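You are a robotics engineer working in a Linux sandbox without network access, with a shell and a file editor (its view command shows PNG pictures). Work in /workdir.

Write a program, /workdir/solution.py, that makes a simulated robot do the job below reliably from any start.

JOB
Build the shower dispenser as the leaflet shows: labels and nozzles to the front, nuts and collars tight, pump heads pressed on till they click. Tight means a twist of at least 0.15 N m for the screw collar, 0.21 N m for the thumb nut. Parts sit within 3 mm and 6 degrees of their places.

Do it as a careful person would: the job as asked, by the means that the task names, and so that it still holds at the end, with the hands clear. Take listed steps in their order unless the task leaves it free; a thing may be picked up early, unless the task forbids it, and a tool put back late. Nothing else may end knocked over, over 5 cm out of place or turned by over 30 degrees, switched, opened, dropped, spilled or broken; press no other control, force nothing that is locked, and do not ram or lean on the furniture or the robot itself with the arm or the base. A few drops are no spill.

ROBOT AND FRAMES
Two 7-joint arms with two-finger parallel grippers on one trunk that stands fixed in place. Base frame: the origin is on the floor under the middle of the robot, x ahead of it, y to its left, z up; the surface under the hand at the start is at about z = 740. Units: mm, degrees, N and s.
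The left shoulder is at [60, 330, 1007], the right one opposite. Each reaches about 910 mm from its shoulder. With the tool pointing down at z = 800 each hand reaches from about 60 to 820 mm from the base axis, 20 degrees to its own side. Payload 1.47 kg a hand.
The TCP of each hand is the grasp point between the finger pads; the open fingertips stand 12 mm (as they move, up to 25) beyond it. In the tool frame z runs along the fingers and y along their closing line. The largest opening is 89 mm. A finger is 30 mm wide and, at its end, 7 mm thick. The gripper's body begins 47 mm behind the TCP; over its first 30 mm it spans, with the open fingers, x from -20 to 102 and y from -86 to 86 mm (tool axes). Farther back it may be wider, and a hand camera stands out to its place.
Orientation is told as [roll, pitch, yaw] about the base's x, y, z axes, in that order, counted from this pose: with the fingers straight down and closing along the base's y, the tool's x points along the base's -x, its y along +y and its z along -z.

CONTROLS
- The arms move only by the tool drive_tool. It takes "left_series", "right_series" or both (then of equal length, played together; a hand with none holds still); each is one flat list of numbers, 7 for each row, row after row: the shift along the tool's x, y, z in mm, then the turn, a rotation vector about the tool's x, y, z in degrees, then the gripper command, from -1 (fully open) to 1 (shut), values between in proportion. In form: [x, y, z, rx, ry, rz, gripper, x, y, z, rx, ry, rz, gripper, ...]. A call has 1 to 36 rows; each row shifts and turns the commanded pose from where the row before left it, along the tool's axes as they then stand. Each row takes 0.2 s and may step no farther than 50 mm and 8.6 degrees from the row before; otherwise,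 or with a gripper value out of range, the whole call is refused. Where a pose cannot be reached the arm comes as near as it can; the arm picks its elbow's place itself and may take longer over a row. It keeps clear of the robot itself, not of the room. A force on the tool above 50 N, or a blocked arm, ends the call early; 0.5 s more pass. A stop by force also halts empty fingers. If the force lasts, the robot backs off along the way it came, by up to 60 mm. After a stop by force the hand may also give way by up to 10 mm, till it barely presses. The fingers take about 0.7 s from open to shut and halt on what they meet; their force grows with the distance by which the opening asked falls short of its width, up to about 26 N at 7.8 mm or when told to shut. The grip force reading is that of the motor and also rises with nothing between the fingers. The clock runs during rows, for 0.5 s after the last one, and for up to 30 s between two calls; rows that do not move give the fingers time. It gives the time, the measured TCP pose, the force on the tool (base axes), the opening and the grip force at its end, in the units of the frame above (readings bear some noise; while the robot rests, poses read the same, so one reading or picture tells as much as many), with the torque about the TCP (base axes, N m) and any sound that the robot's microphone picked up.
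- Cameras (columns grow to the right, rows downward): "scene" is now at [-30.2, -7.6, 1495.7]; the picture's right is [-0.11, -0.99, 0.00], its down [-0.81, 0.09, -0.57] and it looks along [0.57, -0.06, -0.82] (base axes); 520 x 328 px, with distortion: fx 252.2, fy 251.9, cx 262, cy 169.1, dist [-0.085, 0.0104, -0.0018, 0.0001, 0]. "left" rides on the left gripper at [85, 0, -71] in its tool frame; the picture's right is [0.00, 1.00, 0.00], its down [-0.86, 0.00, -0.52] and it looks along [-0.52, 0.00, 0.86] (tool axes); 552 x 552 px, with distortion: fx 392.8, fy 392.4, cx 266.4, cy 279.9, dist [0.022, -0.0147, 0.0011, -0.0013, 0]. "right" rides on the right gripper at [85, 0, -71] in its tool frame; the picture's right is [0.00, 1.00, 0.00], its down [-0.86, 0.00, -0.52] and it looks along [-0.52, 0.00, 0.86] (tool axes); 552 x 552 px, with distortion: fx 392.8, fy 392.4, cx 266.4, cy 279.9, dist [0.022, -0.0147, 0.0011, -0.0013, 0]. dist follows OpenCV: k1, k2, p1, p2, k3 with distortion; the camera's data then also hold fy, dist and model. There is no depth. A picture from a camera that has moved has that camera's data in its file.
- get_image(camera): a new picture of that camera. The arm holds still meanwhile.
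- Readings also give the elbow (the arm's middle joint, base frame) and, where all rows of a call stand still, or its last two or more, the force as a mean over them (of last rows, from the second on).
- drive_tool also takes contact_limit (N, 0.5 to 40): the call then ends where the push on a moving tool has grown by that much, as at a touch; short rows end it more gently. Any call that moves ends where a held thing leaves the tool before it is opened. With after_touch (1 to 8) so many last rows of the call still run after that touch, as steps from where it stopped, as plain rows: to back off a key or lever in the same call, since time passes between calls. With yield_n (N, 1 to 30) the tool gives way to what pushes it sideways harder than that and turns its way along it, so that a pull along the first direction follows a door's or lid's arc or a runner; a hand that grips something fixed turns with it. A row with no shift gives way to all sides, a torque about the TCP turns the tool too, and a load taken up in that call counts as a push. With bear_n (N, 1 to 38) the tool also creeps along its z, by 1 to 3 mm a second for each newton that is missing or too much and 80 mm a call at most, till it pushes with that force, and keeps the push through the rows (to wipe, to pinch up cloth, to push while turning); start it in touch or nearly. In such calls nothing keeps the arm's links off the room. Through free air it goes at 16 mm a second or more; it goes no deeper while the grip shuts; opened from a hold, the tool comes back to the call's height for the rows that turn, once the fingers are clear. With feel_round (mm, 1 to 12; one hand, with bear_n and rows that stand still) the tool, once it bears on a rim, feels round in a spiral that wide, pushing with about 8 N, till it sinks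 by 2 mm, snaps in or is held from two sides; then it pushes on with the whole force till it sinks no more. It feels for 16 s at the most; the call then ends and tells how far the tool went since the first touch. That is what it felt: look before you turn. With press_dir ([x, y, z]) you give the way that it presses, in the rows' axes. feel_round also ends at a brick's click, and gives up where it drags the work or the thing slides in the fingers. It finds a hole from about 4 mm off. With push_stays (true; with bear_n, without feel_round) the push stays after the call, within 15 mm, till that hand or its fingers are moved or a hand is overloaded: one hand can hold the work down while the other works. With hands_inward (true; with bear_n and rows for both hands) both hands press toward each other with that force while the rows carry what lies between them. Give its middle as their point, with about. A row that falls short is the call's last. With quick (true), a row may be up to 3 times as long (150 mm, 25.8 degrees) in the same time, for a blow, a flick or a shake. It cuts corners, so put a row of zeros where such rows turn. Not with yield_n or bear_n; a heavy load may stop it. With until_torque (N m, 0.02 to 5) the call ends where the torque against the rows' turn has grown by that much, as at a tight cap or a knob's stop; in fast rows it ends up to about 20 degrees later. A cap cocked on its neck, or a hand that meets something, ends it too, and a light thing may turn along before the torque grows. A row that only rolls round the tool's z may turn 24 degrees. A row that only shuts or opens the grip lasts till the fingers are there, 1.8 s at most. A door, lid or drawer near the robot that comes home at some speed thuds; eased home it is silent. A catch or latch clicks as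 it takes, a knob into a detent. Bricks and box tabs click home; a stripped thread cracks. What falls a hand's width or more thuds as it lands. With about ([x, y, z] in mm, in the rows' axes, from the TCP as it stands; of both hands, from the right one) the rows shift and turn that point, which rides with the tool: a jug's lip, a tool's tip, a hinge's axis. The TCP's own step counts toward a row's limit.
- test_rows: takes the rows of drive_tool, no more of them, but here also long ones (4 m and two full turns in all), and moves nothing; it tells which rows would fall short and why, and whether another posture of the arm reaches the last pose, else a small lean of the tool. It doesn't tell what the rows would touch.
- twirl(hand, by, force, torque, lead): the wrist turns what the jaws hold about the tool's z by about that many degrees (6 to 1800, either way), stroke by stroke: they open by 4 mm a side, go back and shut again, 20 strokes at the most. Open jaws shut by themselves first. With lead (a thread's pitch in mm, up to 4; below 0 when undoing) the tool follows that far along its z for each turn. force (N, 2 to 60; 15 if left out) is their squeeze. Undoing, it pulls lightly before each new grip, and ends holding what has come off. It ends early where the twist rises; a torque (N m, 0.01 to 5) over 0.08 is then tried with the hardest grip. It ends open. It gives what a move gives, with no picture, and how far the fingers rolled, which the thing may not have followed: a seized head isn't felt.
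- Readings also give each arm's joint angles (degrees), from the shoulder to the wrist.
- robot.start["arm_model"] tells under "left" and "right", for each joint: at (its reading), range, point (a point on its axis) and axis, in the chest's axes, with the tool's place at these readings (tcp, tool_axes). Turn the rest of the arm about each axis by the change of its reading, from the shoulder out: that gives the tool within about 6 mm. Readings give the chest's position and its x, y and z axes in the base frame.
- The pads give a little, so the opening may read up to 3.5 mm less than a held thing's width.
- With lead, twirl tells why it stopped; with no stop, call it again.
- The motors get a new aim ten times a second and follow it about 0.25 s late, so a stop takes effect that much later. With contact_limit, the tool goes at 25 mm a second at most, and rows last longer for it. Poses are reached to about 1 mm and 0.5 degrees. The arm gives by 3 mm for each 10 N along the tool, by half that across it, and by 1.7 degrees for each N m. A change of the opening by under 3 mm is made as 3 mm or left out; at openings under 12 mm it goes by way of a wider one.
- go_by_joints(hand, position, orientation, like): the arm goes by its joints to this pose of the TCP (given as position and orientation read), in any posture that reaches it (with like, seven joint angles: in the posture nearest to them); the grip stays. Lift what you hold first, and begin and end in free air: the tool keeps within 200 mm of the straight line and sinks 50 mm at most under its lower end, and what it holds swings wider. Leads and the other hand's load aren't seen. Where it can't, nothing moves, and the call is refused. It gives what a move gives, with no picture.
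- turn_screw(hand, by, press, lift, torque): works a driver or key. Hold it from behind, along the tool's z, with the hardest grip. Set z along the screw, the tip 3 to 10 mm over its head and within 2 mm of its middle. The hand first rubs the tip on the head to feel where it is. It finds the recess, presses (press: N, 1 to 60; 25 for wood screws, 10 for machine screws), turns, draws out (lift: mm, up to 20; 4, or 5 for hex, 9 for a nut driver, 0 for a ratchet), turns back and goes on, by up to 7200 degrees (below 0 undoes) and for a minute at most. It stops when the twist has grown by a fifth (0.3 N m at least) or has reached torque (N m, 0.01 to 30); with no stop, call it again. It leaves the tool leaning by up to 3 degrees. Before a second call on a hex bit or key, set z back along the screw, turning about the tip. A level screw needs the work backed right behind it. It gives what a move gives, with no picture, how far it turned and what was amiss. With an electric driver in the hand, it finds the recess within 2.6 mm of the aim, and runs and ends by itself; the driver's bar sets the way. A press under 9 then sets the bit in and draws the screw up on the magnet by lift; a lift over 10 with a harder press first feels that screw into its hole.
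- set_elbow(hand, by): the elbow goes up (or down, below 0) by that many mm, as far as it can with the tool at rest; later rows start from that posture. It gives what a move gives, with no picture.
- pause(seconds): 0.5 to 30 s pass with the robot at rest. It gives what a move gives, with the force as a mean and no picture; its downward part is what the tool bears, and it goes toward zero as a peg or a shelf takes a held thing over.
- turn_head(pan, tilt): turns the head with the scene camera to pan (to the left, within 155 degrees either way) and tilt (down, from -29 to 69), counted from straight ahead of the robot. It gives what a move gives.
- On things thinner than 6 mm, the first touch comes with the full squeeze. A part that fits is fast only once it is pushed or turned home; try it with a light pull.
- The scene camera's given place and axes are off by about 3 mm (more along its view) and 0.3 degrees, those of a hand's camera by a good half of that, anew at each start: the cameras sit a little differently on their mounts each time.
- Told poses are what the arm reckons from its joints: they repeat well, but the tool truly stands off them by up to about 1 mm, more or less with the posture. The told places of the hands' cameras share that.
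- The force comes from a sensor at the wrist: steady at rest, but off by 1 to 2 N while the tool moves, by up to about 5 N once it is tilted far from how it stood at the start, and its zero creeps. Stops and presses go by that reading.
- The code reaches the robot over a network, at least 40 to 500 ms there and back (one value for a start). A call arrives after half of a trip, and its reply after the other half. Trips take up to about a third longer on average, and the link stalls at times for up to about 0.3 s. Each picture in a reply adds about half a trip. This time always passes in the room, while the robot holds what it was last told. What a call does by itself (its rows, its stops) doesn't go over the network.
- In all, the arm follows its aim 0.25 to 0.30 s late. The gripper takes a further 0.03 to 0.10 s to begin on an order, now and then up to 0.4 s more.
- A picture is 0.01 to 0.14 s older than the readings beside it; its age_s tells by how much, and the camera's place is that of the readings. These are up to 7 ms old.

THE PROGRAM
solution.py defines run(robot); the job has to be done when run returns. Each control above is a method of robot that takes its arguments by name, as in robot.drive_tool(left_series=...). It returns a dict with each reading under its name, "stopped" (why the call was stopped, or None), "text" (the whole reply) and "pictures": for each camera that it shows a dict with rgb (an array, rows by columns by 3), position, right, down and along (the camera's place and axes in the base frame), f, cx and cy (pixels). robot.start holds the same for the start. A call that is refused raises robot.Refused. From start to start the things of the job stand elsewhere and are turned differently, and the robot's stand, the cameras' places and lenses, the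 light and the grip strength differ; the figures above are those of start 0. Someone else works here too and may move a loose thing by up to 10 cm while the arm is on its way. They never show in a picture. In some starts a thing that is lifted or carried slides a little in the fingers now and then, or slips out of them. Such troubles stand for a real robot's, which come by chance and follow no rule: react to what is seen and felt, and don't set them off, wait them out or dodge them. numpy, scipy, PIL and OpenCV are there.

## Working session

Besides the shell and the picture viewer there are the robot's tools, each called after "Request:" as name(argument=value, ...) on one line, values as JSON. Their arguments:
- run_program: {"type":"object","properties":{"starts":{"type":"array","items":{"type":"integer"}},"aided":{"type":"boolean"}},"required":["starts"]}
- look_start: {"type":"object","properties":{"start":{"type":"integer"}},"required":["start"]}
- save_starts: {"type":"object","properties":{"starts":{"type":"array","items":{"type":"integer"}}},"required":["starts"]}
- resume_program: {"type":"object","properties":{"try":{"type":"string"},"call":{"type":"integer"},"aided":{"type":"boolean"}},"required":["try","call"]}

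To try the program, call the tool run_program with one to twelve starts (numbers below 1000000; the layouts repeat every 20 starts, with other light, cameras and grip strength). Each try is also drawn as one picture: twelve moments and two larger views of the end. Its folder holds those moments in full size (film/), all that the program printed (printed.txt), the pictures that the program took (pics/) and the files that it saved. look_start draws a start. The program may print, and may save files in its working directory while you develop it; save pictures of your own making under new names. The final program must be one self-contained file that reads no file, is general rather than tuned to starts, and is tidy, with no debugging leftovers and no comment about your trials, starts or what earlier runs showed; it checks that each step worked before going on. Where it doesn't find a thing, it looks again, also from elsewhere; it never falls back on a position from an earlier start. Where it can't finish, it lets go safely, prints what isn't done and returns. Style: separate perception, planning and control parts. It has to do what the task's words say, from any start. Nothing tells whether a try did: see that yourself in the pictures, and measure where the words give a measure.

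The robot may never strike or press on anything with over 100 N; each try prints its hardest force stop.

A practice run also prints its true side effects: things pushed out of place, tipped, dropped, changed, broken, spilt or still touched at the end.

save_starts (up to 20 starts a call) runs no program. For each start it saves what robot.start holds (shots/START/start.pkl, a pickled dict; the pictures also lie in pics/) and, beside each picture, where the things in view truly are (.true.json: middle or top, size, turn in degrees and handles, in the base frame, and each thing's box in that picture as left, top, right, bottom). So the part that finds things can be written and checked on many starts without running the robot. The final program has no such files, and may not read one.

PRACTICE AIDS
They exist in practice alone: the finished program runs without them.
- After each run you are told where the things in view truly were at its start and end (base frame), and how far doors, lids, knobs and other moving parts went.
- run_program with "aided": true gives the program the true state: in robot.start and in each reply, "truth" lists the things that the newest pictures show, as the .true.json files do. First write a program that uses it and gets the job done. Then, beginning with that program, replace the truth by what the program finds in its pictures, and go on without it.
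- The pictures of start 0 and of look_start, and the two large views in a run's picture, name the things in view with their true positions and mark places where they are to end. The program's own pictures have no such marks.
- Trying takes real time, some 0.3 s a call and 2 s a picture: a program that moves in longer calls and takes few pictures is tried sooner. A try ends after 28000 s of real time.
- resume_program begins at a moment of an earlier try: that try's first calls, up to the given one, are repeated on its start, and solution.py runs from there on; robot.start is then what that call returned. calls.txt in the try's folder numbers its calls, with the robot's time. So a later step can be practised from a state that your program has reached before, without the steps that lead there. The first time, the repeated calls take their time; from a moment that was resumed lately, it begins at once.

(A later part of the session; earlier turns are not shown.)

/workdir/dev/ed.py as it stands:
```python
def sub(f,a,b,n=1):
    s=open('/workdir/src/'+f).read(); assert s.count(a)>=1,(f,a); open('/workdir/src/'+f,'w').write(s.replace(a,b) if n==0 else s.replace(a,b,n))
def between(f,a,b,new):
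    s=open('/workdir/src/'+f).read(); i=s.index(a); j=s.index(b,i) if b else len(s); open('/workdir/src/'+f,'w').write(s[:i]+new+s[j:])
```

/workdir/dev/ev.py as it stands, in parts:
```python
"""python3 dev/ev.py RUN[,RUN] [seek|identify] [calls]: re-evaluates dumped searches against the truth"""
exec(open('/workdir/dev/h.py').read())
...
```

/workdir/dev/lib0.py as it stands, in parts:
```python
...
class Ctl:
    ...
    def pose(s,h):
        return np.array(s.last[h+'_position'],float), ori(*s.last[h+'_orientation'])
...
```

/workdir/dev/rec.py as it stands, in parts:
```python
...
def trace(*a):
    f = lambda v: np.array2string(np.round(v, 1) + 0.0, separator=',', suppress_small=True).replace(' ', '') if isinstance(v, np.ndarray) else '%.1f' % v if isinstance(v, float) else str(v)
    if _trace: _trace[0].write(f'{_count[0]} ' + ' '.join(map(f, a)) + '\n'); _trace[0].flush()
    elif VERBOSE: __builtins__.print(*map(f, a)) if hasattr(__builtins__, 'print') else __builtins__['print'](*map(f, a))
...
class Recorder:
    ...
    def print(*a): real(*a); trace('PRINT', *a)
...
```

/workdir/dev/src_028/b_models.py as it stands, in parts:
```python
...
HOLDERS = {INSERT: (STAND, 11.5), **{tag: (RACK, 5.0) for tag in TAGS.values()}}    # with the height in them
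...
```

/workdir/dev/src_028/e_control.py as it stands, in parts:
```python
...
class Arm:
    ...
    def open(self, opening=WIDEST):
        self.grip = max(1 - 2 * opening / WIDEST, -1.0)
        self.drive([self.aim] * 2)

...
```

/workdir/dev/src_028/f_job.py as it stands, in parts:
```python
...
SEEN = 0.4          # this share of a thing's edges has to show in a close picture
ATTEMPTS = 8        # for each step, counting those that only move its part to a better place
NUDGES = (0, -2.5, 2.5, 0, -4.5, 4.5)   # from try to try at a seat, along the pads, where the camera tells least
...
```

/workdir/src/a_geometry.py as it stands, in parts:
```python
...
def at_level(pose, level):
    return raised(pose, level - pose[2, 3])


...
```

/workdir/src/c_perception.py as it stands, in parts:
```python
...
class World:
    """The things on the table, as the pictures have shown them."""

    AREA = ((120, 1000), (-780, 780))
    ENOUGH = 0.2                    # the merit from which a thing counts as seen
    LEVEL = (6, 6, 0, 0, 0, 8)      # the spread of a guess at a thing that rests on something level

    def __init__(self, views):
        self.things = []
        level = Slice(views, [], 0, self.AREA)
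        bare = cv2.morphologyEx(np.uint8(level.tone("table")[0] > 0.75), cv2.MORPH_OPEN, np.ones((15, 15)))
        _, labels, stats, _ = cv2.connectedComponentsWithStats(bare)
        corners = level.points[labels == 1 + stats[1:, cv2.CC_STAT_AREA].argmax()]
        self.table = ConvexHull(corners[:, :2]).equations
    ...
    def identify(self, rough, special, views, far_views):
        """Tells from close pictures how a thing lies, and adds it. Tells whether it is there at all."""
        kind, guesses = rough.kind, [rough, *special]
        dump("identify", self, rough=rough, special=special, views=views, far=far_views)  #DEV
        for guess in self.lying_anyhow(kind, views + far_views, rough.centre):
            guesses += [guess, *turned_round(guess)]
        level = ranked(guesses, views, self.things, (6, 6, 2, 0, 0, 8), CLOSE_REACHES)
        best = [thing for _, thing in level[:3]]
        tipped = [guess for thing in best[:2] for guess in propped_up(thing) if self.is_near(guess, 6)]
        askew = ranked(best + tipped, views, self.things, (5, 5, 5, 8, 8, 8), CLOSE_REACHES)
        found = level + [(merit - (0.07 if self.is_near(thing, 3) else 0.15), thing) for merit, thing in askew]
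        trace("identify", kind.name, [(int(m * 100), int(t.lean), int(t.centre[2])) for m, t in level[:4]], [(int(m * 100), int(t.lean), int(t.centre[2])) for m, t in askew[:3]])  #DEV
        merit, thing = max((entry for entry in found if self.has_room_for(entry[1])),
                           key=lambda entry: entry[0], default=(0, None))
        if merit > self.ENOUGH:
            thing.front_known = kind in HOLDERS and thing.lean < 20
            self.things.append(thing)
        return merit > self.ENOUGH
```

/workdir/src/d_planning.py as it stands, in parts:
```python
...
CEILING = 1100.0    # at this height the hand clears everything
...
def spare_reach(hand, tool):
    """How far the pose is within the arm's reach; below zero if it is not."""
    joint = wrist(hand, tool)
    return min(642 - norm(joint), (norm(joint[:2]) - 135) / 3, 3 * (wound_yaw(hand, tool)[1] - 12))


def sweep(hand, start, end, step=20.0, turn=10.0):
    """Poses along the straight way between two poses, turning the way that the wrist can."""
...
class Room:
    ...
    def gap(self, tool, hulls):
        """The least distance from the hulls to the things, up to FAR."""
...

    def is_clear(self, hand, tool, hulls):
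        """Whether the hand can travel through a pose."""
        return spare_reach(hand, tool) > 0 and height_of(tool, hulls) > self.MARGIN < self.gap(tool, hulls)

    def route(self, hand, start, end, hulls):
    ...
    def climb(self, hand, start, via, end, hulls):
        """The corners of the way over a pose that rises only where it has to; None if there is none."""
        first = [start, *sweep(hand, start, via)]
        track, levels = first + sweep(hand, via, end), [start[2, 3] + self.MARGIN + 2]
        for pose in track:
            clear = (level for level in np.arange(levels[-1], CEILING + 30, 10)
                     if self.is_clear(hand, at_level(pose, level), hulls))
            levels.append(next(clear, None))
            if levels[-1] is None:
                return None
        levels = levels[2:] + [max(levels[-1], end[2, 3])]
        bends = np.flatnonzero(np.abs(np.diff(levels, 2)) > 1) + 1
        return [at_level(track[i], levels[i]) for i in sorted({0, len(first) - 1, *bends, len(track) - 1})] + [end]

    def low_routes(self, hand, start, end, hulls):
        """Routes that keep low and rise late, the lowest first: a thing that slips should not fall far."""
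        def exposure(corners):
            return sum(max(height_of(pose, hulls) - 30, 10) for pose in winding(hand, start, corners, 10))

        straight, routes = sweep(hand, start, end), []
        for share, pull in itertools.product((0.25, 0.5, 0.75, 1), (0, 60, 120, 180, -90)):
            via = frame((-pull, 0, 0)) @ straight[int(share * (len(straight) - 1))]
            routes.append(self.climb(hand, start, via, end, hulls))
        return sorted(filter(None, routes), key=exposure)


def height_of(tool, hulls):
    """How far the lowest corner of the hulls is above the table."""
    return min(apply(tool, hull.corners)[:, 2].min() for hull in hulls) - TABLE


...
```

```bash
cd /workdir; cat > /tmp/e1.py <<'EOF'
exec(open('/workdir/dev/ed.py').read())
sub('d_planning.py','''    def is_clear(self, hand, tool, hulls):
        """Whether the hand can travel through a pose."""
        return spare_reach(hand, tool) > 0 and height_of(tool, hulls) > self.MARGIN < self.gap(tool, hulls)
''','''    def is_clear(self, hand, tool, hulls, margin=MARGIN):
        """Whether the hand can travel through a pose."""
        return spare_reach(hand, tool) > 0 and height_of(tool, hulls) > margin and self.gap(tool, hulls) > margin
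''')
sub('d_planning.py','''            clear = (level for level in np.arange(levels[-1], CEILING + 30, 10)
                     if self.is_clear(hand, at_level(pose, level), hulls))
''','''            margin = min(self.MARGIN, 15 + norm((pose - start)[:2, 3]) / 5, 8 + norm((pose - end)[:2, 3]) / 5)
            clear = (level for level in np.arange(levels[-1], CEILING + 30, 10)
                     if self.is_clear(hand, at_level(pose, level), hulls, margin))
''')
sub('d_planning.py','''        straight, routes = sweep(hand, start, end), []
        for share, pull in itertools.product((0.25, 0.5, 0.75, 1), (0, 60, 120, 180, -90)):''','''        straight, routes = sweep(hand, start, end), []
        for share, pull in itertools.product((0, 0.25, 0.5, 0.75, 1), (0, 60, 120, 180, -90)):''')
EOF
python3 /tmp/e1.py; OMP_NUM_THREADS=1 python3 dev/t5.py "range(20)"
```

```text
 0 b0/48 b0/68 b30/66(14) b16/30 n12/48 n14/46 i59/65 i50/56 i42/47 c16/50(13) c17/53 c18/47 h28/60(15) h17/40 h23/54 t0/36 t0/58 t3/76 1.9s
 1 b0/30 b25/64 b0/63 b20/43 n12/42 n15/56 i56/62 i49/55 i43/49 c17/47 c17/50 c18/49 h18/59 h19/56(13) h18/29 t0/36 t0/55 t4/58 1.8s
 2 b0/44 b0/52 b0/56 b16/32 n12/30 n14/26 i61/67 i49/55 i46/52 c17/49(13) c18/58(13) c17/52 h22/62(15) h19/52 h28/35 t0/36 t0/65 t3/67 1.7s
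 3 b0/32 b0/69 b13/41 b17/34 n12/22 n12/24 i55/61 i53/59 i46/52 c17/58 c18/53 c17/38 h19/45(13) h21/57(13) h17/54 t0/36 t0/52 t7/65 1.5s
 4 b0/59 b27/71 b0/53 b17/31 n15/52 n12/33 i56/62 i51/57 i47/53 c17/38 c17/63(13) c17/55 h17/61(13) h20/57(13) h17/42 t0/36 t0/62 t3/53 1.9s
 5 b0/42 b13/26 b21/71 b17/32 n13/23 n12/28 i57/63 i50/56 i40/46 c17/60 c17/59 c17/56 h17/56(13) h18/56 h21/60 t0/48 t0/68 t5/70 1.6s
 6 b0/50 b0/51 b33/44 b17/30 n14/49 n33/63(13) i57/63 i49/55 i39/45 c17/65 c17/51 c17/37 h17/50(13) h22/62(13) h25/33 t0/38 t0/60 t2/70 1.8s
 7 b24/81 b0/50 b23/66 b17/34 n15/36 n12/34 i52/58 i46/52 i41/47 c17/55 c17/54 c17/59 h17/60(13) h17/38(13) h18/36 t0/38 t0/66 t3/55 1.5s
 8 b0/50 b0/56 b0/86 b17/35 n12/40 n12/64 i60/66 i45/51 i44/50 c17/54 c18/68 c17/46(13) h18/78 h17/53 h17/37 t0/38 t0/60 t2/70 1.7s
 9 b19/59 b0/67 b0/33 b16/23 n12/46 n22/68 i60/66 i53/59 i45/51 c17/57 c18/61 c18/57 h17/56(13) h31/43(15) h17/31 t0/39 t0/69 t7/78 1.5s
10 b0/37 b0/52 b0/73 b19/42 n12/48 n12/44 i52/58 i47/53 i39/45 c17/63 c17/47 c17/32 h17/48 h21/59 h22/35 t0/37 t0/66 t7/67 1.6s
11 b0/52 b26/36 b0/57 b16/30 n12/22 n15/46 i51/57 i51/57 i46/52 c17/63 c17/46 c18/64 h29/49(15) h17/54 h18/33 t0/39 t0/67 t3/79 1.6s
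12 b0/34 b0/68 b46/56 b17/25 n12/49 n14/60 i58/64 i49/55 i49/55 c17/61(13) c17/43 c19/63 h31/60 h19/53(14) h23/54 t0/44 t0/59 t3/70 1.5s
13 b0/45 b12/31 b0/66 b16/32 n12/22 n14/23 i57/63 i48/54 i40/45 c17/54 c18/63(13) c18/45 h17/53(13) h25/44(14) h20/28 t0/37 t0/66 t5/68 1.6s
14 b0/23 b0/61 b0/79 b17/33 n13/49 n20/65 i60/66 i52/58 i56/62! c17/46(13) c18/61 c17/46 h18/50 h17/61 h17/44 t0/38 t0/58 t2/67 1.8s
15 b0/30 b0/31 b0/77 b17/28 n12/48 n33/64(13) i56/62 i51/57 i44/50 c17/45(13) c17/48(13) c17/52 h17/64 h18/54 h47/54 t0/38 t0/68 t7/77 1.5s
16 b16/67 b45/73 b0/57 b19/39 n12/44 n15/46 i50/56 i48/54 i47/52 c17/53(13) c18/59(13) c18/48 h29/64(15) h20/47(13) h17/50 t0/37 t0/60 t2/71 1.7s
17 b27/49 b32/64 b0/51 b17/30 n12/30 n12/32 i55/61 i54/60 i45/51 c17/55 c17/57 c18/60(13) h17/56(14) h31/41(14) h17/56 t0/33 t0/54 t3/57 1.5s
18 b0/47 b13/58 b0/67 b17/33 n14/26 n12/24 i57/62 i49/55 i45/51 c17/52(13) c18/73 c17/54 h17/56(13) h22/59(13) h17/47 t0/35 t0/56 t2/66 1.6s
19 b0/65 b0/51 b24/81 b16/23 n12/32 n14/34(14) i55/61 i49/55 i41/47 c17/48 c17/49 c18/58 h18/60 h17/50 h21/38 t0/31 t0/47 t2/73 1.5s
```

```bash
cd /workdir; cat dev/ev.py | head -40; grep -h identify runs/02[678]_*/trace.txt | cut -c1-110 | awk '{$1="";print}' | sed 's/identify//; s/), (/ /g; s/, /,/g' | cut -c1-70 | sort | head -90
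```

```text
"""python3 dev/ev.py RUN[,RUN] [seek|identify] [calls]: re-evaluates dumped searches against the truth"""
exec(open('/workdir/dev/h.py').read())
NAMES={'orange':'shampoo','green':'conditioner','blue':'body wash'}
def truth_of(run,d,kind):
    n=kind.name.split(); name=kind.name if n[0] not in NAMES else NAMES[n[0]]+(' refill bottle' if n[1]=='bottle' else ' tag')
    f=open(rundir(run)+'/log.pkl','rb'); T=[]; lo=min(d['far'][-12:]); known=[thing_of(t).centre for t in d['things'] if t[0]==kind.name]
    for i in range(d['call']+1):
        r=pickle.load(f)[2]
        if i>=lo and isinstance(r,dict): T+=[t for t in r.get('truth') or [] if t['name']==name]
    return max(T,key=lambda t:min([norm(k-t['centre']) for k in known]+[999])) if T else None
def one(a):
    run,call,what,tr=a; cv2.setNumThreads(1); d=case(run,call,what); W=d['W']; t0=time.time(); c=np.array(tr['centre'])
    f=lambda m,t: f"{m*100:.0f}@{norm(t.centre-c):.0f}/{t.lean:.0f}"
    if what=='seek':
        k=d['kind']; R=ranked(d['special']+W.lying_anyhow(k,d['far']),d['far'],W.things,World.LEVEL)
        out=' '.join(f(m,t) for m,t in [x for x in R if W.has_room_for(x[1])][:5])
    else:
        k=d['rough'].kind; L=[]; globals()['trace']=lambda *a:L.append(a)
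        ok=W.identify(d['rough'],d['special'],d['views'],d['far']); out=f"rough {norm(d['rough'].centre-c):.0f} "+(f(0,W.things[-1])[1:] if ok else 'NONE')+f' {L[-1][2][:3]} {L[-1][3][:2]}'.replace(', ',',')
    return f"{run[-7:]} {call} {what[:2]} {k.name} {c.round().astype(int)} z{tr['foot_top_z']} {out} {time.time()-t0:.0f}s"
if __name__=='__main__':
    jobs=[]; seen=set()
    for run in sys.argv[1].split(','):
        for d in dumps(run):
            if len(sys.argv)>2 and d['what'] not in sys.argv[2] or len(sys.argv)>3 and d['call'] not in eval(sys.argv[3]): continue
            k=KINDS[d.get('kind') or d['rough'][0]]; tr=truth_of(run,d,k)
            if tr is None: print(run,d['call'],k.name,'no truth'); continue
            key=(run,d['what'],k.name,tuple(np.round(np.array(tr['centre'])/5)),d['what']=='identify' and norm(thing_of(d['rough']).centre-tr['centre'])>40)
            if key not in seen or len(sys.argv)>3: seen.add(key); jobs.append((run,d['call'],d['what'],tr))
    from multiprocessing import Pool
    print('\n'.join(Pool(2,maxtasksperchild=1).map(one,jobs,1)))
  blue bottle [(60,0,801 60,0,801 60,0,801 60,0,801)] [(60,0,801 60,0,
  blue bottle [(73,89,763 73,89,763 19,89,763 9,89,763)] [(80,89,763 7
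  blue bottle [(78,89,763 78,89,763 19,89,763 9,89,763)] [(81,89,763 8
  blue bottle [(79,89,763 79,89,763 17,89,763 9,89,763)] [(78,89,763 7
  blue bottle [(80,89,763 80,89,763 18,89,763 10,89,763)] [(82,89,763 
  blue bottle [(89,89,763 27,89,763 3,0,801 3,0,801 92,89,762 29,89,76
  blue tag [(28,89,763 28,89,763 26,89,763 26,0,781)] [(60,146,781 60,
  blue tag [(34,89,763 34,89,763 32,89,763 23,0,765)] [(42,112,771 42,
  blue tag [(34,89,763 34,89,763 33,89,763 23,0,770)] [(62,140,778 62,
  blue tag [(36,89,763 36,89,763 26,89,763 25,0,781)] [(52,135,777 52,
  blue tag [(37,89,763 37,89,763 26,89,763 23,0,781)] [(61,140,778 61,
  blue tag [(69,89,741 64,89,741 28,89,763 19,89,763 1,0,765 84,90,743
  blue tag [(69,89,741 68,89,741 29,89,763 15,89,763 1,0,765 85,99,745
  blue tag [(71,89,741 63,89,741 29,89,763 15,89,763 1,0,765 83,90,743
  blue tag [(74,89,741 61,89,741 28,89,763 21,89,763 1,0,765 85,89,743
  blue tag [(75,89,741 63,89,741 30,89,763 22,89,763 1,0,765 85,90,743
  blue tag [(76,89,741 63,89,741 28,89,763 21,89,763 1,0,765 84,90,743
  blue tag [(81,89,741 77,89,741 31,89,763 23,89,763 1,0,765 82,89,743
  green bottle [(10,0,801 10,0,801 4,89,763 4,89,763)] [(11,0,801 11,0
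  green bottle [(10,0,801 10,0,801 4,89,763 4,89,763)] [(11,1,801 11,1
  green bottle [(10,0,801 10,0,801 4,89,763 4,89,763)] [(11,2,801 11,1
  green bottle [(10,0,801 10,0,801 5,89,763 4,89,763)] [(12,0,801 12,0
  green bottle [(10,0,801 10,0,801 6,89,763 5,89,763)] [(11,0,801 11,0
  green bottle [(10,0,801 9,0,801 4,89,763 3,89,763)] [(11,1,801 11,1,
  green bottle [(11,0,801 10,0,801 5,89,763 4,89,763)] [(10,0,798 10,0
  green bottle [(11,0,801 10,0,801 6,89,763 3,89,763)] [(12,0,800 12,0
  green bottle [(11,0,801 10,0,801 6,89,763 4,89,763)] [(11,1,801 11,0
  green bottle [(11,0,801 10,0,801 6,89,763 6,89,763)] [(11,0,801 11,0
  green bottle [(11,0,801 10,0,801 7,89,763 6,89,763)] [(11,0,801 11,0
  green bottle [(11,0,801 11,0,801 5,89,763 4,89,763)] [(13,0,801 12,0
  green bottle [(11,0,801 11,0,801 6,89,763 6,89,763)] [(11,0,801 11,0
  green bottle [(12,0,801 12,0,801 3,89,763 3,89,763)] [(11,1,800 11,1
  green bottle [(12,0,801 12,0,801 4,89,763 3,89,763)] [(12,1,800 11,1
  green bottle [(12,0,801 12,0,801 6,89,763 5,89,763)] [(13,0,801 12,0
  green bottle [(13,0,801 13,0,801 5,89,763 4,89,763)] [(14,1,801 14,1
  green bottle [(13,0,801 13,0,801 5,89,763 5,89,763)] [(14,0,802 13,0
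  green bottle [(14,0,801 14,0,801 4,89,763 3,89,763)] [(14,1,802 14,1
  green bottle [(15,0,801 14,0,801 5,89,763 4,89,763)] [(12,1,801 11,1
  green bottle [(3,89,763 2,0,801 2,0,801 2,89,763)] [(3,0,801 3,88,76
  green bottle [(3,89,763 2,0,801 2,0,801 2,89,763)] [(3,89,762 3,1,80
  green bottle [(3,89,763 2,89,763 2,0,801 2,0,801)] [(3,89,762 3,89,7
  green bottle [(3,89,763 2,89,763 2,0,801 2,0,801)] [(4,90,762 3,89,7
  green bottle [(3,89,763 3,89,763 2,0,801 2,0,801)] [(3,88,763 3,88,7
  green bottle [(3,89,763 3,89,763 3,0,801 2,0,801)] [(7,90,762 4,88,7
  green bottle [(3,89,763 3,89,763 3,0,801 3,0,801)] [(7,90,763 3,0,80
  green bottle [(4,0,801 4,0,801 2,89,763 2,89,763)] [(7,88,764 5,0,80
  green bottle [(4,0,801 4,0,801 3,89,763 2,89,763)] [(6,90,762 6,0,80
  green bottle [(4,0,801 4,0,801 3,89,763 3,89,763)] [(6,1,801 6,1,801
  green bottle [(4,89,763 3,0,801 3,0,801 2,89,763)] [(4,89,761 3,89,7
  green bottle [(4,89,763 3,0,801 3,0,801 3,89,763)] [(5,92,763 4,88,7
  green bottle [(4,89,763 4,0,801 4,0,801 4,89,763)] [(5,88,767 5,89,7
  green bottle [(4,89,763 4,0,823 4,0,823 3,89,763)] [(7,90,763 6,91,7
  green bottle [(5,0,801 4,0,801 4,89,763 3,89,763)] [(6,2,801 6,2,801
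  green bottle [(5,0,801 5,0,801 3,89,763 3,89,763)] [(6,89,763 6,0,80
  green bottle [(5,0,801 5,0,801 3,89,763 3,89,763)] [(7,92,763 6,1,80
  green bottle [(5,0,801 5,0,801 3,89,763 3,89,763)] [(8,89,763 5,0,80
  green bottle [(5,0,801 5,0,801 4,89,763 3,89,763)] [(6,0,801 6,0,801
  green bottle [(5,0,801 5,0,801 4,89,763 3,89,763)] [(6,92,763 5,0,80
  green bottle [(5,0,801 5,0,801 4,89,763 4,89,763)] [(6,0,801 6,0,801
  green bottle [(5,0,801 5,0,801 5,89,763 3,89,763)] [(6,2,801 6,2,801
  green bottle [(5,0,801 5,0,801 5,89,763 4,89,763)] [(8,2,801 8,2,801
  green bottle [(5,89,763 3,0,801 3,89,763 3,0,801)] [(7,93,762 6,90,7
  green bottle [(5,89,763 4,89,763 3,0,823 3,0,823)] [(7,93,763 6,92,7
  green bottle [(5,89,763 4,89,763 4,0,801 4,0,801)] [(7,1,801 6,89,77
  green bottle [(5,89,763 5,0,801 5,0,801 5,89,763)] [(7,1,801 7,1,801
  green bottle [(5,89,763 5,89,763 4,0,801 4,0,801)] [(6,88,769 6,1,80
  green bottle [(6,0,801 5,0,801 5,89,763 4,89,763)] [(7,1,800 6,1,800
  green bottle [(6,0,801 6,0,801 3,89,763 3,89,763)] [(7,0,802 7,88,76
  green bottle [(6,0,801 6,0,801 5,89,763 4,89,763)] [(7,89,763 6,0,80
  green bottle [(6,89,763 5,0,801 5,0,801 3,89,763)] [(6,90,763 6,89,7
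  green bottle [(7,0,801 7,0,801 3,89,763 3,89,763)] [(8,0,802 8,0,802
  green bottle [(7,89,763 6,89,763 5,0,801 4,0,801)] [(8,92,770 8,91,7
  green bottle [(71,0,823 71,0,823 71,0,823 71,0,823)] [(71,0,823 71,0
  green bottle [(78,89,763 77,89,763 47,89,763 24,89,763)] [(75,89,763
  green bottle [(8,0,801 8,0,801 3,89,763 3,89,763)] [(9,0,800 9,0,800
  green bottle [(8,0,801 8,0,801 7,89,763 3,89,763)] [(8,88,761 8,0,80
  green bottle [(9,0,801 9,0,801 3,89,763 3,89,763)] [(10,0,801 10,0,8
  green bottle [(9,0,801 9,0,801 3,89,763 3,89,763)] [(10,2,801 10,1,8
  green bottle [(9,0,801 9,0,801 4,89,763 4,89,763)] [(11,1,800 11,1,8
  green bottle [(9,0,801 9,0,801 4,89,763 4,89,763)] [(9,1,801 9,1,801
  green bottle [(9,0,801 9,0,801 5,89,763 4,89,763)] [(12,0,799 12,0,7
  green bottle [(9,0,801 9,0,801 6,89,763 5,89,763)] [(12,1,800 11,1,8
  green bottle [(9,0,801 9,0,801 6,89,763 5,89,763)] [(12,1,801 11,0,7
  green tag [(10,89,741 10,89,741 10,89,741 9,89,741)] [(10,78,746 10,
  green tag [(10,89,741 10,89,741 9,89,741 8,89,741)] [(11,101,746 11,
  green tag [(10,89,741 9,89,741 9,89,741 9,89,741)] [(12,73,750 12,73
  green tag [(11,89,741 11,89,741 10,89,741 8,89,741)] [(15,78,752 15,
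  green tag [(11,89,741 11,89,741 10,89,741 8,89,741)] [(17,79,752 17,
  green tag [(11,89,741 11,89,741 10,89,741 8,89,741)] [(18,78,751 18,
  green tag [(11,89,741 11,89,741 10,89,741 9,89,741)] [(20,75,752 20,
```

```bash
cd /workdir; python3 - <<'EOF'
import glob,re,collections
D=collections.defaultdict(list)
for f in sorted(glob.glob('runs/02[678]_*/trace.txt')):
    for l in open(f):
        m=re.match(r'(\d+) identify (\w+ \w+) (\[.*\]) (\[.*\])',l)
        if m:
            a,b=eval(m[3]),eval(m[4]); best=max([x[0] for x in a]+[x[0]-10 for x in b]+[0])
            if best>=19: D[m[2]].append(best)
for k,v in D.items(): print(k,sorted(v))
EOF
```

```text
pump head [31, 37, 38, 40, 44, 44, 46, 46, 49, 58, 60, 65]
orange bottle [24, 40, 60]
screw collar [20, 21, 21, 21, 23, 23, 25, 52, 87]
green bottle [71, 78]
blue bottle [60, 73, 78, 79, 80]
thumb nut [54, 56, 56, 78, 79, 79, 82]
locking bar [67, 67]
pump insert [67, 67, 68, 69]
orange tag [27]
blue tag [34, 42, 50, 51, 52]
```

```bash
cd /workdir; cat > /tmp/e1.py <<'EOF'
exec(open('/workdir/dev/ed.py').read())
sub('c_perception.py','''        if merit > self.ENOUGH:
            thing.front_known = kind in HOLDERS and thing.lean < 20
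            self.things.append(thing)
        return merit > self.ENOUGH''','''        if merit > self.SURE:
            thing.front_known = kind in HOLDERS and thing.lean < 20
            self.things.append(thing)
        return merit > self.SURE''')
sub('c_perception.py','''    LEVEL = (6, 6, 0, 0, 0, 8) ''','''    SURE = 0.3                      # the same in close pictures
    LEVEL = (6, 6, 0, 0, 0, 8) ''')
sub('f_job.py','ATTEMPTS = 8        #','ATTEMPTS = 12       #')
EOF
python3 /tmp/e1.py; dev/build.sh; cat dev/st.py | head -30; cat dev/tr.sh
```

```text
2061 solution.py
"""python3 dev/st.py RUNPREFIX [all]: one line per step that was not plain"""
import sys,glob,re,numpy as np
for run in sorted(glob.glob(f'/workdir/runs/{sys.argv[1]}*')):
    print('==',run[-11:]); cur=None; rows=[]
    for l in open(run+'/trace.txt'):
        p=l.split()
        if len(p)<2: continue
        if p[1] in('PLAN','RELAY'):
            m=re.match(r'\d+ (\w+) (.*?) (left|right) ',l); cur=[p[0]+(' R ' if p[1]=='RELAY' else ' ')+m[2].replace(' of the','').replace(' bottle','')+' '+m[3][0]]; rows.append(cur)
        elif cur is None: continue
        elif p[1]=='touch': cur.append('h'+p[2][2:]+p[3]+('*' if 'snap' in l else ''))
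        elif p[1]=='felt': cur.append('F' if 'sank' in l else 'f')
        elif p[1]=='held':
            v=np.array(eval(p[5]))
            if np.linalg.norm(v[:3])>2 or float(p[2])<0.5: cur.append('HELD'+p[2]+str(v[:3]).replace(' ',','))
        elif p[1]=='PRINT': cur.append('!!'+' '.join(p[3:9]))
        elif p[1]=='HEARD': cur.append('HEARD '+' '.join(p[2:]))
        elif p[1]=='confirm':
            v=np.array(eval(p[4]))
            if abs(v[5])>2.5 or abs(v[2])>2.5 or float(p[2])<0.6: cur.append('CONF'+p[2]+p[4])
    for r in rows:
        if len(r)>2+('head' in r[0]) or len(sys.argv)>2: print(' '.join(r)[:330])
#!/bin/bash
# dev/tr.sh RUN A B : main events
awk -v a=${2:-0} -v b=${3:-99999} '$1>=a && $1<=b' runs/$1/trace.txt | grep "INJECT\|seek\|identify\|PRINT\|HEARD\|PLAN\|RELAY\|STEP" | sed 's/, /,/g; s/Trouble: //; s/PRINT/!!/; s/identify [a-z]* [a-z]* /id /' | grep -v "injected" | cut -c1-${4:-150}
```

Request:
run_program(starts=[2,6,28,29,17,14])

```text
start 2: the program ran to its end; ended at 2282 s after 952 calls; force stops 0; side effects: none; picture: runs/029_start2/film.png
truly, at the start (base frame, mm): shampoo refill bottle middle [555.0, 189.0, 801.0], turned -9.0 degrees; pump insert middle [571.0, -495.0, 815.0], turned -55.0 degrees; shampoo tag middle [340.0, 213.0, 765.0], turned -80.0 degrees; conditioner refill bottle middle [594.0, 277.0, 801.0], turned 11.0 degrees; pump insert middle [616.0, -463.0, 815.0], turned -55.0 degrees; conditioner tag middle [322.0, 321.0, 765.0], turned -80.0 degrees; body wash refill bottle middle [456.0, 283.0, 801.0], turned -32.0 degrees; body wash tag middle [331.0, 267.0, 765.0], turned -80.0 degrees; locking bar middle [346.0, -8.0, 754.0], turned -99.0 degrees; screw collar middle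 [358.0, -241.0, 748.0], turned 82.0 degrees; pump head middle [596.0, -261.0, 749.0], turned -73.0 degrees; screw collar middle [332.0, -328.0, 748.0], turned -114.0 degrees; pump head middle [580.0, -357.0, 749.0], turned -52.0 degrees; screw collar middle [440.0, -348.0, 748.0], turned -60.0 degrees; pump head middle [478.0, -252.0, 749.0], turned -40.0 degrees; thumb nut middle [437.0, 189.0, 747.0], turned 62.0 degrees
truly, at the end (base frame, mm): shampoo refill bottle middle [572.0, 19.0, 807.0], turned -90.0 degrees; shampoo tag middle [524.0, 17.0, 766.0], turned 90.0 degrees; conditioner refill bottle middle [572.0, -50.0, 807.0], turned -89.0 degrees; pump insert middle [573.0, -118.0, 838.0], turned -77.0 degrees; conditioner tag middle [523.0, -51.0, 766.0], turned 90.0 degrees; body wash refill bottle middle [572.0, -118.0, 807.0], turned -89.0 degrees; body wash tag middle [523.0, -118.0, 766.0], turned 90.0 degrees; locking bar middle [572.0, -50.0, 849.0], turned -90.0 degrees; screw collar middle [572.0, 19.0, 865.0], turned 78.0 degrees; pump head middle [561.0, -118.0, 903.0], turned -90.0 degrees; screw collar middle [572.0, -118.0, 865.0], turned -103.0 degrees; pump head middle [560.0, 19.0, 903.0], turned -90.0 degrees; screw collar middle [572.0, -50.0, 865.0], turned -43.0 degrees; pump head middle [561.0, -50.0, 903.0], turned -90.0 degrees; thumb nut middle [572.0, -172.0, 859.0], turned 67.0 degrees; thumb nut middle [572.0, 72.0, 859.0], turned -95.0 degrees
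The dispenser is built.

start 6: the program ran to its end; ended at 4105 s after 2139 calls; force stops 0; side effects: none; picture: runs/029_start6/film.png
truly, at the start (base frame, mm): shampoo refill bottle middle [725.0, 302.0, 801.0], turned -34.0 degrees; pump insert middle [499.0, -317.0, 815.0], turned -115.0 degrees; shampoo tag middle [429.0, 355.0, 765.0], turned -66.0 degrees; conditioner refill bottle middle [543.0, 403.0, 801.0], turned 53.0 degrees; pump insert middle [548.0, -340.0, 815.0], turned -115.0 degrees; conditioner tag middle [385.0, 456.0, 765.0], turned -66.0 degrees; body wash refill bottle middle [696.0, 161.0, 801.0], turned -23.0 degrees; pump insert middle [598.0, -364.0, 815.0], turned -115.0 degrees; body wash tag middle [407.0, 405.0, 765.0], turned -66.0 degrees; locking bar middle [433.0, 116.0, 754.0], turned -98.0 degrees; screw collar middle [384.0, -146.0, 748.0], turned -70.0 degrees; pump head middle [637.0, -131.0, 749.0], turned -40.0 degrees; screw collar middle [507.0, -201.0, 748.0], turned -86.0 degrees; pump head middle [579.0, -204.0, 749.0], turned 154.0 degrees; screw collar middle [392.0, -250.0, 748.0], turned -129.0 degrees; pump head middle [466.0, -81.0, 749.0], turned -172.0 degrees
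truly, at the end (base frame, mm): shampoo refill bottle middle [622.0, 118.0, 807.0], turned -89.0 degrees; shampoo tag middle [575.0, 118.0, 764.0], turned 88.0 degrees; conditioner refill bottle middle [622.0, 50.0, 807.0], turned -89.0 degrees; conditioner tag middle [384.0, 455.0, 765.0], turned -67.0 degrees; body wash refill bottle middle [622.0, -19.0, 807.0], turned -90.0 degrees; pump insert middle [622.0, 118.0, 838.0], turned -99.0 degrees; body wash tag middle [404.0, 403.0, 765.0], turned -67.0 degrees; locking bar middle [622.0, 49.0, 849.0], turned -90.0 degrees; screw collar middle [622.0, 50.0, 865.0], turned -90.0 degrees; pump head middle [611.0, -18.0, 903.0], turned -90.0 degrees; screw collar middle [622.0, -19.0, 865.0], turned -86.0 degrees; pump head middle [611.0, 48.0, 903.0], turned -79.0 degrees; screw collar middle [622.0, 118.0, 865.0], turned -144.0 degrees; pump head middle [611.0, 118.0, 903.0], turned -90.0 degrees; thumb nut middle [622.0, -72.0, 859.0], turned 79.0 degrees; thumb nut middle [622.0, 172.0, 859.0], turned -88.0 degrees
Trouble: the left arm stopped in row 1 (left hand): the held thing left the tool; the commanded pose is now the measured one.
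Trouble: the left arm stopped in row 6 (left hand): the held thing left the tool; the commanded pose is now the measured one.
Trouble: the right thumb nut does not get tight.
Trouble: the screw collar is no longer where it was.
Trouble: the orange tag does not sit in its place.
Trouble: there is no way to take the orange tag to its place.
Trouble: there is no way to take the orange tag to its place.
Trouble: there is no way to take the orange tag to its place.
Trouble: there is no way to take the orange tag to its place.
Trouble: there is no way to take the orange tag to its place.
Trouble: there is no way to take the orange tag to its place.
Trouble: there is no way to take the orange tag to its place.
Trouble: there is no way to take the orange tag to its place.
Trouble: there is no way to take the orange tag to its place.
Trouble: there is no way to take the orange tag to its place.
Trouble: there is no way to take the orange tag to its place.
Not done: orange tag, green tag, blue tag.

start 28: the program ran to its end; ended at 5590 s after 2656 calls; force stops 0; side effects: none; picture: runs/029_start28/film.png
truly, at the start (base frame, mm): shampoo refill bottle middle [544.0, 304.0, 801.0], turned -54.0 degrees; pump insert middle [555.0, -366.0, 815.0], turned -122.0 degrees; shampoo tag middle [381.0, 305.0, 765.0], turned -67.0 degrees; conditioner refill bottle middle [469.0, 397.0, 801.0], turned -127.0 degrees; pump insert middle [601.0, -395.0, 815.0], turned -122.0 degrees; conditioner tag middle [339.0, 406.0, 765.0], turned -67.0 degrees; body wash refill bottle middle [528.0, 554.0, 801.0], turned 53.0 degrees; pump insert middle [648.0, -423.0, 815.0], turned -122.0 degrees; body wash tag middle [360.0, 356.0, 765.0], turned -67.0 degrees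; locking bar middle [387.0, 72.0, 754.0], turned -80.0 degrees; screw collar middle [337.0, -170.0, 748.0], turned -102.0 degrees; pump head middle [650.0, -136.0, 749.0], turned -94.0 degrees; screw collar middle [339.0, -275.0, 748.0], turned 90.0 degrees; pump head middle [575.0, -163.0, 749.0], turned -97.0 degrees; screw collar middle [419.0, -377.0, 748.0], turned -102.0 degrees; pump head middle [434.0, -237.0, 749.0], turned -13.0 degrees
truly, at the end (base frame, mm): shampoo refill bottle middle [572.0, 68.0, 807.0], turned -91.0 degrees; pump insert middle [571.0, 1.0, 838.0], turned -150.0 degrees; shampoo tag middle [381.0, 305.0, 765.0], turned -67.0 degrees; conditioner refill bottle middle [572.0, 0.0, 807.0], turned -90.0 degrees; pump insert middle [601.0, -395.0, 815.0], turned -105.0 degrees; conditioner tag middle [339.0, 406.0, 765.0], turned -67.0 degrees; body wash refill bottle middle [572.0, -69.0, 807.0], turned -90.0 degrees; pump insert middle [572.0, 68.0, 838.0], turned -135.0 degrees; body wash tag middle [360.0, 356.0, 765.0], turned -67.0 degrees; locking bar middle [572.0, -1.0, 849.0], turned 90.0 degrees; screw collar middle [337.0, -170.0, 748.0], turned -102.0 degrees; pump head middle [335.0, -90.0, 749.0], turned 90.0 degrees; screw collar middle [339.0, -275.0, 748.0], turned 90.0 degrees; pump head middle [350.0, -450.0, 749.0], turned -136.0 degrees; screw collar middle [419.0, -377.0, 748.0], turned -102.0 degrees; pump head middle [434.0, -237.0, 749.0], turned -13.0 degrees
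Trouble: something is in the way of the fingers at the pump head.
Trouble: the left arm stopped in row 12 (left hand): the held thing left the tool; the commanded pose is now the measured one.
Trouble: the right arm stopped in row 5 (right hand): the held thing left the tool; the commanded pose is now the measured one.
Trouble: no pump insert is to be found.
Trouble: no pump insert is to be found.
Trouble: no pump insert is to be found.
Trouble: no pump insert is to be found.
Trouble: no pump insert is to be found.
Trouble: no pump insert is to be found.
Trouble: no pump insert is to be found.
Trouble: no pump insert is to be found.
Trouble: no pump insert is to be found.
Trouble: no pump insert is to be found.
Trouble: no pump insert is to be found.
Not done: insert of the blue bottle, collar of the orange bottle, collar of the green bottle, collar of the blue bottle, head of the orange bottle, head of the green bottle, head of the blue bottle, orange tag, green tag, blue tag.

start 29: the program ran to its end; ended at 1838 s after 855 calls; force stops 0; side effects: none; picture: runs/029_start29/film.png
truly, at the start (base frame, mm): shampoo refill bottle middle [673.0, 239.0, 801.0], turned 69.0 degrees; pump insert middle [478.0, -449.0, 815.0], turned -66.0 degrees; shampoo tag middle [371.0, 347.0, 765.0], turned -89.0 degrees; conditioner refill bottle middle [484.0, 430.0, 801.0], turned -165.0 degrees; pump insert middle [528.0, -427.0, 815.0], turned -66.0 degrees; conditioner tag middle [369.0, 457.0, 765.0], turned -89.0 degrees; body wash refill bottle middle [276.0, 65.0, 801.0], turned -3.0 degrees; pump insert middle [579.0, -405.0, 815.0], turned -66.0 degrees; body wash tag middle [370.0, 402.0, 765.0], turned -89.0 degrees; locking bar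 middle [398.0, 9.0, 754.0], turned -90.0 degrees; screw collar middle [349.0, -219.0, 748.0], turned -98.0 degrees; pump head middle [483.0, -186.0, 749.0], turned -66.0 degrees; screw collar middle [357.0, -339.0, 748.0], turned -101.0 degrees; pump head middle [567.0, -271.0, 749.0], turned -13.0 degrees; screw collar middle [272.0, -368.0, 748.0], turned -3.0 degrees; pump head middle [408.0, -226.0, 749.0], turned -53.0 degrees
truly, at the end (base frame, mm): shampoo refill bottle middle [522.0, 68.0, 807.0], turned -90.0 degrees; shampoo tag middle [474.0, 68.0, 766.0], turned 90.0 degrees; conditioner refill bottle middle [522.0, 0.0, 807.0], turned -90.0 degrees; conditioner tag middle [474.0, 0.0, 766.0], turned 90.0 degrees; body wash refill bottle middle [522.0, -68.0, 807.0], turned -90.0 degrees; body wash tag middle [475.0, -69.0, 766.0], turned 90.0 degrees; locking bar middle [522.0, 1.0, 849.0], turned 90.0 degrees; screw collar middle [522.0, 68.0, 865.0], turned -109.0 degrees; pump head middle [511.0, -69.0, 903.0], turned -89.0 degrees; screw collar middle [522.0, 0.0, 865.0], turned -94.0 degrees; pump head middle [511.0, -1.0, 903.0], turned -90.0 degrees; screw collar middle [522.0, -68.0, 865.0], turned -37.0 degrees; pump head middle [511.0, 68.0, 903.0], turned -90.0 degrees; thumb nut middle [522.0, -122.0, 859.0], turned -105.0 degrees; thumb nut middle [522.0, 122.0, 859.0], turned -113.0 degrees; tag block middle [369.0, 401.0, 750.0], turned -89.0 degrees
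The dispenser is built.

start 17: the program ran to its end; ended at 2598 s after 1131 calls; force stops 0; side effects: none; picture: runs/029_start17/film.png
truly, at the start (base frame, mm): shampoo refill bottle middle [766.0, 314.0, 801.0], turned -49.0 degrees; pump insert middle [649.0, -394.0, 815.0], turned -111.0 degrees; shampoo tag middle [506.0, 286.0, 765.0], turned -65.0 degrees; conditioner refill bottle middle [701.0, 74.0, 801.0], turned 67.0 degrees; pump insert middle [700.0, -414.0, 815.0], turned -111.0 degrees; conditioner tag middle [460.0, 386.0, 765.0], turned -65.0 degrees; body wash refill bottle middle [570.0, 180.0, 801.0], turned -144.0 degrees; body wash tag middle [483.0, 336.0, 765.0], turned -65.0 degrees; locking bar middle [460.0, 51.0, 754.0], turned -96.0 degrees; screw collar middle [400.0, -189.0, 748.0], turned -59.0 degrees; pump head middle [703.0, -144.0, 749.0], turned -78.0 degrees; screw collar middle [449.0, -284.0, 748.0], turned -80.0 degrees; pump head middle [596.0, -159.0, 749.0], turned -92.0 degrees; screw collar middle [377.0, -358.0, 748.0], turned -97.0 degrees; pump head middle [626.0, -232.0, 749.0], turned -6.0 degrees; thumb nut middle [529.0, 3.0, 747.0], turned -74.0 degrees
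truly, at the end (base frame, mm): shampoo refill bottle middle [622.0, 68.0, 807.0], turned -90.0 degrees; shampoo tag middle [574.0, 67.0, 766.0], turned -90.0 degrees; conditioner refill bottle middle [622.0, 0.0, 807.0], turned -91.0 degrees; pump insert middle [622.0, -68.0, 838.0], turned -133.0 degrees; conditioner tag middle [574.0, -1.0, 766.0], turned -90.0 degrees; body wash refill bottle middle [622.0, -68.0, 807.0], turned -89.0 degrees; body wash tag middle [574.0, -68.0, 766.0], turned -90.0 degrees; locking bar middle [622.0, -1.0, 849.0], turned -90.0 degrees; screw collar middle [622.0, 68.0, 865.0], turned -74.0 degrees; pump head middle [611.0, 68.0, 903.0], turned -90.0 degrees; screw collar middle [622.0, 0.0, 865.0], turned -77.0 degrees; pump head middle [611.0, -68.0, 903.0], turned -90.0 degrees; screw collar middle [622.0, -68.0, 865.0], turned -128.0 degrees; pump head middle [611.0, 0.0, 903.0], turned -90.0 degrees; thumb nut middle [622.0, -122.0, 859.0], turned -101.0 degrees; thumb nut middle [622.0, 122.0, 859.0], turned -127.0 degrees
Trouble: there is no way to take the pump head to its place.
The dispenser is built.

start 14: the program ran to its end; ended at 2235 s after 1090 calls; force stops 0; side effects: none; picture: runs/029_start14/film.png
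truly, at the start (base frame, mm): shampoo refill bottle middle [570.0, 141.0, 801.0], turned -156.0 degrees; shampoo tag middle [564.0, 287.0, 765.0], turned -66.0 degrees; conditioner refill bottle middle [673.0, 292.0, 801.0], turned -155.0 degrees; conditioner tag middle [519.0, 387.0, 765.0], turned -66.0 degrees; body wash refill bottle middle [764.0, 378.0, 801.0], turned -107.0 degrees; pump insert middle [817.0, -398.0, 815.0], turned -64.0 degrees; body wash tag middle [541.0, 337.0, 765.0], turned -66.0 degrees; locking bar middle [480.0, 9.0, 754.0], turned -84.0 degrees; screw collar middle [523.0, -348.0, 748.0], turned -102.0 degrees; pump head middle [687.0, -248.0, 749.0], turned 100.0 degrees; screw collar middle [484.0, -212.0, 748.0], turned -61.0 degrees; pump head middle [618.0, -331.0, 749.0], turned -128.0 degrees; screw collar middle [443.0, -389.0, 748.0], turned -113.0 degrees; pump head middle [495.0, -278.0, 749.0], turned -12.0 degrees; thumb nut middle [657.0, 147.0, 747.0], turned 52.0 degrees; thumb nut middle [572.0, -203.0, 747.0], turned -55.0 degrees
truly, at the end (base frame, mm): shampoo refill bottle middle [672.0, 18.0, 807.0], turned -89.0 degrees; shampoo tag middle [624.0, 18.0, 766.0], turned -90.0 degrees; conditioner refill bottle middle [672.0, -50.0, 807.0], turned -89.0 degrees; conditioner tag middle [624.0, -51.0, 766.0], turned -90.0 degrees; body wash refill bottle middle [672.0, -118.0, 807.0], turned -89.0 degrees; body wash tag middle [624.0, -118.0, 766.0], turned -90.0 degrees; locking bar middle [671.0, -51.0, 849.0], turned 90.0 degrees; screw collar middle [672.0, -118.0, 865.0], turned -104.0 degrees; pump head middle [660.0, 18.0, 903.0], turned -90.0 degrees; screw collar middle [672.0, 18.0, 865.0],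 turned -73.0 degrees; pump head middle [661.0, -50.0, 903.0], turned -90.0 degrees; screw collar middle [672.0, -50.0, 865.0], turned -143.0 degrees; pump head middle [661.0, -119.0, 903.0], turned -90.0 degrees; thumb nut middle [672.0, -172.0, 859.0], turned 85.0 degrees; thumb nut middle [672.0, 72.0, 859.0], turned -70.0 degrees; tag block middle [541.0, 338.0, 750.0], turned -66.0 degrees
Trouble: the right thumb nut does not get tight.
The dispenser is built.
```

```bash
cd /workdir; python3 dev/st.py 029 | cut -c1-260; echo; grep -v "^[0-9]* \(still\|label\|short\)" runs/029_start28/trace.txt | awk '/left the tool/{n++} n>=2' | head -12 | cut -c1-200
```

```text
== 029_start14
104 orange l h12.6[0.7,1.4] h-0.4[0.5,0.9]
146 green l h5.1[0.9,1.] h-0.7[0.6,0.2]
192 blue l h12.5[0.5,0.4] h-0.4[0.9,0.3]
240 locking bar r h20.7[-0.6,0.7] h2.7[-0.1,0.5]
336 right thumb nut l h12.1[-0.4,0.4] h6.1[-0.4,0.5] !!the right thumb nut does not
495 insert orange r HELD0.79[-3.9,-0.3,,5.6] HELD0.86[,1.1,,0.,,-2.2] h0.6[-0.1,0.4]
598 insert blue r h25.9[2.4,0.1] h-0.2[1.6,0.4]
691 collar green r h10.2[0.1,0.6] h5.3[-0.3,0.3]
989 green tag l h15.6[0.6,-0.4] h16.2[-1.,-1.1] F h0.1[-0.1,-1.]
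1040 blue tag l HELD0.88[-3.2,-0.1,,0.2] HELD0.80[-3.1,-0.1,,1.1] h15.3[0.1,0.2] h15.3[0.2,0.1] F h1.5[2.9,-1.3] !!dispenser is built.
== 029_start17
93 orange l h13.1[0.1,-1.2] h0.3[0.7,-0.8]
234 blue l h14.5[0.,0.4] h13.6[0.4,1.6] F h0.5[0.4,1.]
334 left thumb nut l h13.3[-0.1,0.2] h6.7[0.1,-0.3]
665 collar blue r h10.9[0.4,0.1] h6.3[0.4,0.]
758 head green r h6.6[0.9,0.3] h-0.6[0.7,1.]* !!there is no way to take
965 orange tag l HELD0.81[-2.2,,0.,,,1.,] h0.7[0.1,-0.7]
1012 green tag l HELD0.74[-2.3,,0.1,,0.8] HELD0.75[-2.1,,0.1,,0.8] h14.7[0.2,-0.4] h14.7[0.3,-0.3] F h-1.4[2.7,-0.3]
1058 blue tag l HELD0.68[-4.6,,0.1,,1.3] HELD0.74[-4.5,-0.1,,1.5] h14.3[-0.1,0.] h14.3[0.,-0.3] f h13.8[-7.,-6.7] HELD0.63[-3.7,-0.3,,1.4] h14.7[-2.1,0.1] h14.6[-2.,-0.2] f h14.4[-0.3,2.6] h14.6[2.,1.1] h14.6[2.,0.9] F h2.5[1.5,3.2] !!dispenser is built.
== /029_start2
62 orange l HELD0.82[,0.,,-0.8,-2.6] h-0.6[0.2,0.8]
106 green l h13.2[0.2,0.3] h12.4[-0.1,0.4] F h-0.7[0.4,0.6]
160 blue l HELD0.75[,0.,,-0.4,-2.3] h11.0[0.6,1.] h-2.5[0.4,0.8]
370 insert orange r HELD0.90[,0.6,-0.1,-4.,] h-1.1[-0.7,-0.3]
513 collar orange r h11.0[0.4,0.2] h10.2[0.6,1.] F h5.6[-0.1,0.3]
559 collar green r h10.3[0.,-0.1] h6.0[0.8,0.4]
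793 orange tag l h15.5[0.5,-0.9] h0.3[-0.1,-0.6]
849 green tag l HELD0.58[-1.5,,0.,,-3.8] h14.4[0.5,0.] h13.9[0.5,-0.6] F h-1.7[-2.1,-1.5]
903 blue tag l HELD0.61[-3.7,,0.,,,1.,] HELD0.63[-3.2,,0.2,,1.2] h15.9[-0.1,0.1] h15.9[-0.2,0.] F h-0.6[0.6,-0.7] !!dispenser is built.
== 029_start28
278 green l HELD0.71[,0.,,-1.4,,1.8] h13.4[0.2,0.8] h13.5[0.2,0.7] f h-0.7[-0.6,3.2]
435 blue l h14.3[0.2,0.5] h13.6[0.7,0.8] f h0.9[-0.7,-0.4]
572 right thumb nut l HELD0.88[-0.4,,0.,,-3.,] h13.7[0.1,0.8] h6.9[0.,1.2]
633 insert orange r HELD0.90[,1.,,,0.,,-1.9] h0.2[0.3,0.3]
685 insert green r HELD0.86[,1.5,-0.1,-1.8] HELD0.89[,1.1,,0.,,-2.2] h0.4[-0.7,0.1]
734 insert blue r !!the right arm stopped in row !!no pump insert is to be !!no pump insert is to be !!no pump insert is to be !!no pump insert is to be !!no pump insert is to be !!no pump insert is to be !!no pump insert is to be !!no pump insert is to be !!n
== 029_start29
119 green l h14.1[-0.7,-0.1] h-0.2[-0.9,-0.7]
164 blue l h12.6[-0.4,-1.3] h-0.7[0.1,-0.8]
204 locking bar l h13.6[0.7,0.1] h3.0[0.5,0.]
249 left thumb nut r h13.6[0.4,0.8] h13.1[0.3,0.5] F h6.2[-0.2,-0.4]
365 insert green r HELD0.91[,1.5,-0.1,-1.8] HELD0.90[,1.,,0.,-2.] h0.2[-0.3,0.2]
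412 insert blue r HELD0.83[,0.9,,0.,,-1.8] h0.3[0.2,0.4]
456 collar orange r h10.6[0.2,0.6] h6.0[-0.1,0.]
511 collar green r h9.9[-0.1,-0.1] h6.2[0.3,-0.2]
551 collar blue r h11.1[0.6,-0.1] h6.3[-0.1,-0.9]
813 blue tag l HELD0.90[-4.,,,0.,,-3.6] HELD0.89[-3.2,,0.,,,1.2] h15.4[-0.1,0.2] h15.4[-0.1,0.1] F h-1.2[1.5,-1.1] !!dispenser is built.
== /029_start6
109 green l h14.2[0.6,-0.3] h-0.7[0.9,-0.9]
465 left thumb nut l h13.2[0.,-0.6] h13.4[-0.2,-0.9] F h6.2[-0.5,-0.8]
519 right thumb nut l h6.3[0.1,-0.2] !!the right thumb nut does not
674 insert orange r HELD0.89[-2.1,-0.5,,3.9] h1.6[-1.4,0.5]
785 insert blue r HELD0.91[,1.2,-0.1,-1.7] h-0.2[0.7,-0.5]
952 collar green l h11.2[0.1,-0.2] h10.8[0.3,-0.8] F h6.3[-3.2,0.]
1199 orange tag l HELD0.80[-1.8,,0.,,-2.9] h14.9[-0.5,0.] h14.8[0.,-0.7] f h10.4[2.5,0.1] HELD0.47[-15.1,,,1.1,,,5.6] h15.2[-2.5,0.1] h14.7[-2.1,-0.4] f h9.6[-5.5,-2.1] HELD0.71[-3.4,,0.3,,5.,] h14.0[2.6,-0.4] h13.8[2.4,-0.5] f h9.6[0.2,-1.7] HELD0.78[-4.3,,0.

759 PRINT Trouble: the right arm stopped in row 5 (right hand): the held thing left the tool; the commanded pose is now the measured one.
818 seek pump insert 79.9 [601.2,-395.4,815.5] 0.0
818 seek pump insert 9.8 [571.9,-68.6,932.] 0.0
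842 identify pump insert [(2, 0, 932), (2, 0, 932)] [(6, 8, 931), (5, 8, 931), (5, 22, 928)]
842 survey 22 ['pump insert']
912 seek pump insert 74.6 [601.1,-395.2,815.5] 0.0
912 seek pump insert 8.1 [571.3,-68.3,932.] 0.0
936 identify pump insert [(2, 0, 932), (2, 0, 932)] [(7, 13, 930), (6, 17, 929), (6, 26, 931)]
936 survey 22 ['pump insert']
936 PRINT Trouble: no pump insert is to be found.
990 seek pump insert 81.3 [600.9,-395.7,815.5] 0.0
990 seek pump insert 9.0 [570.9,-68.3,932.] 0.0
```

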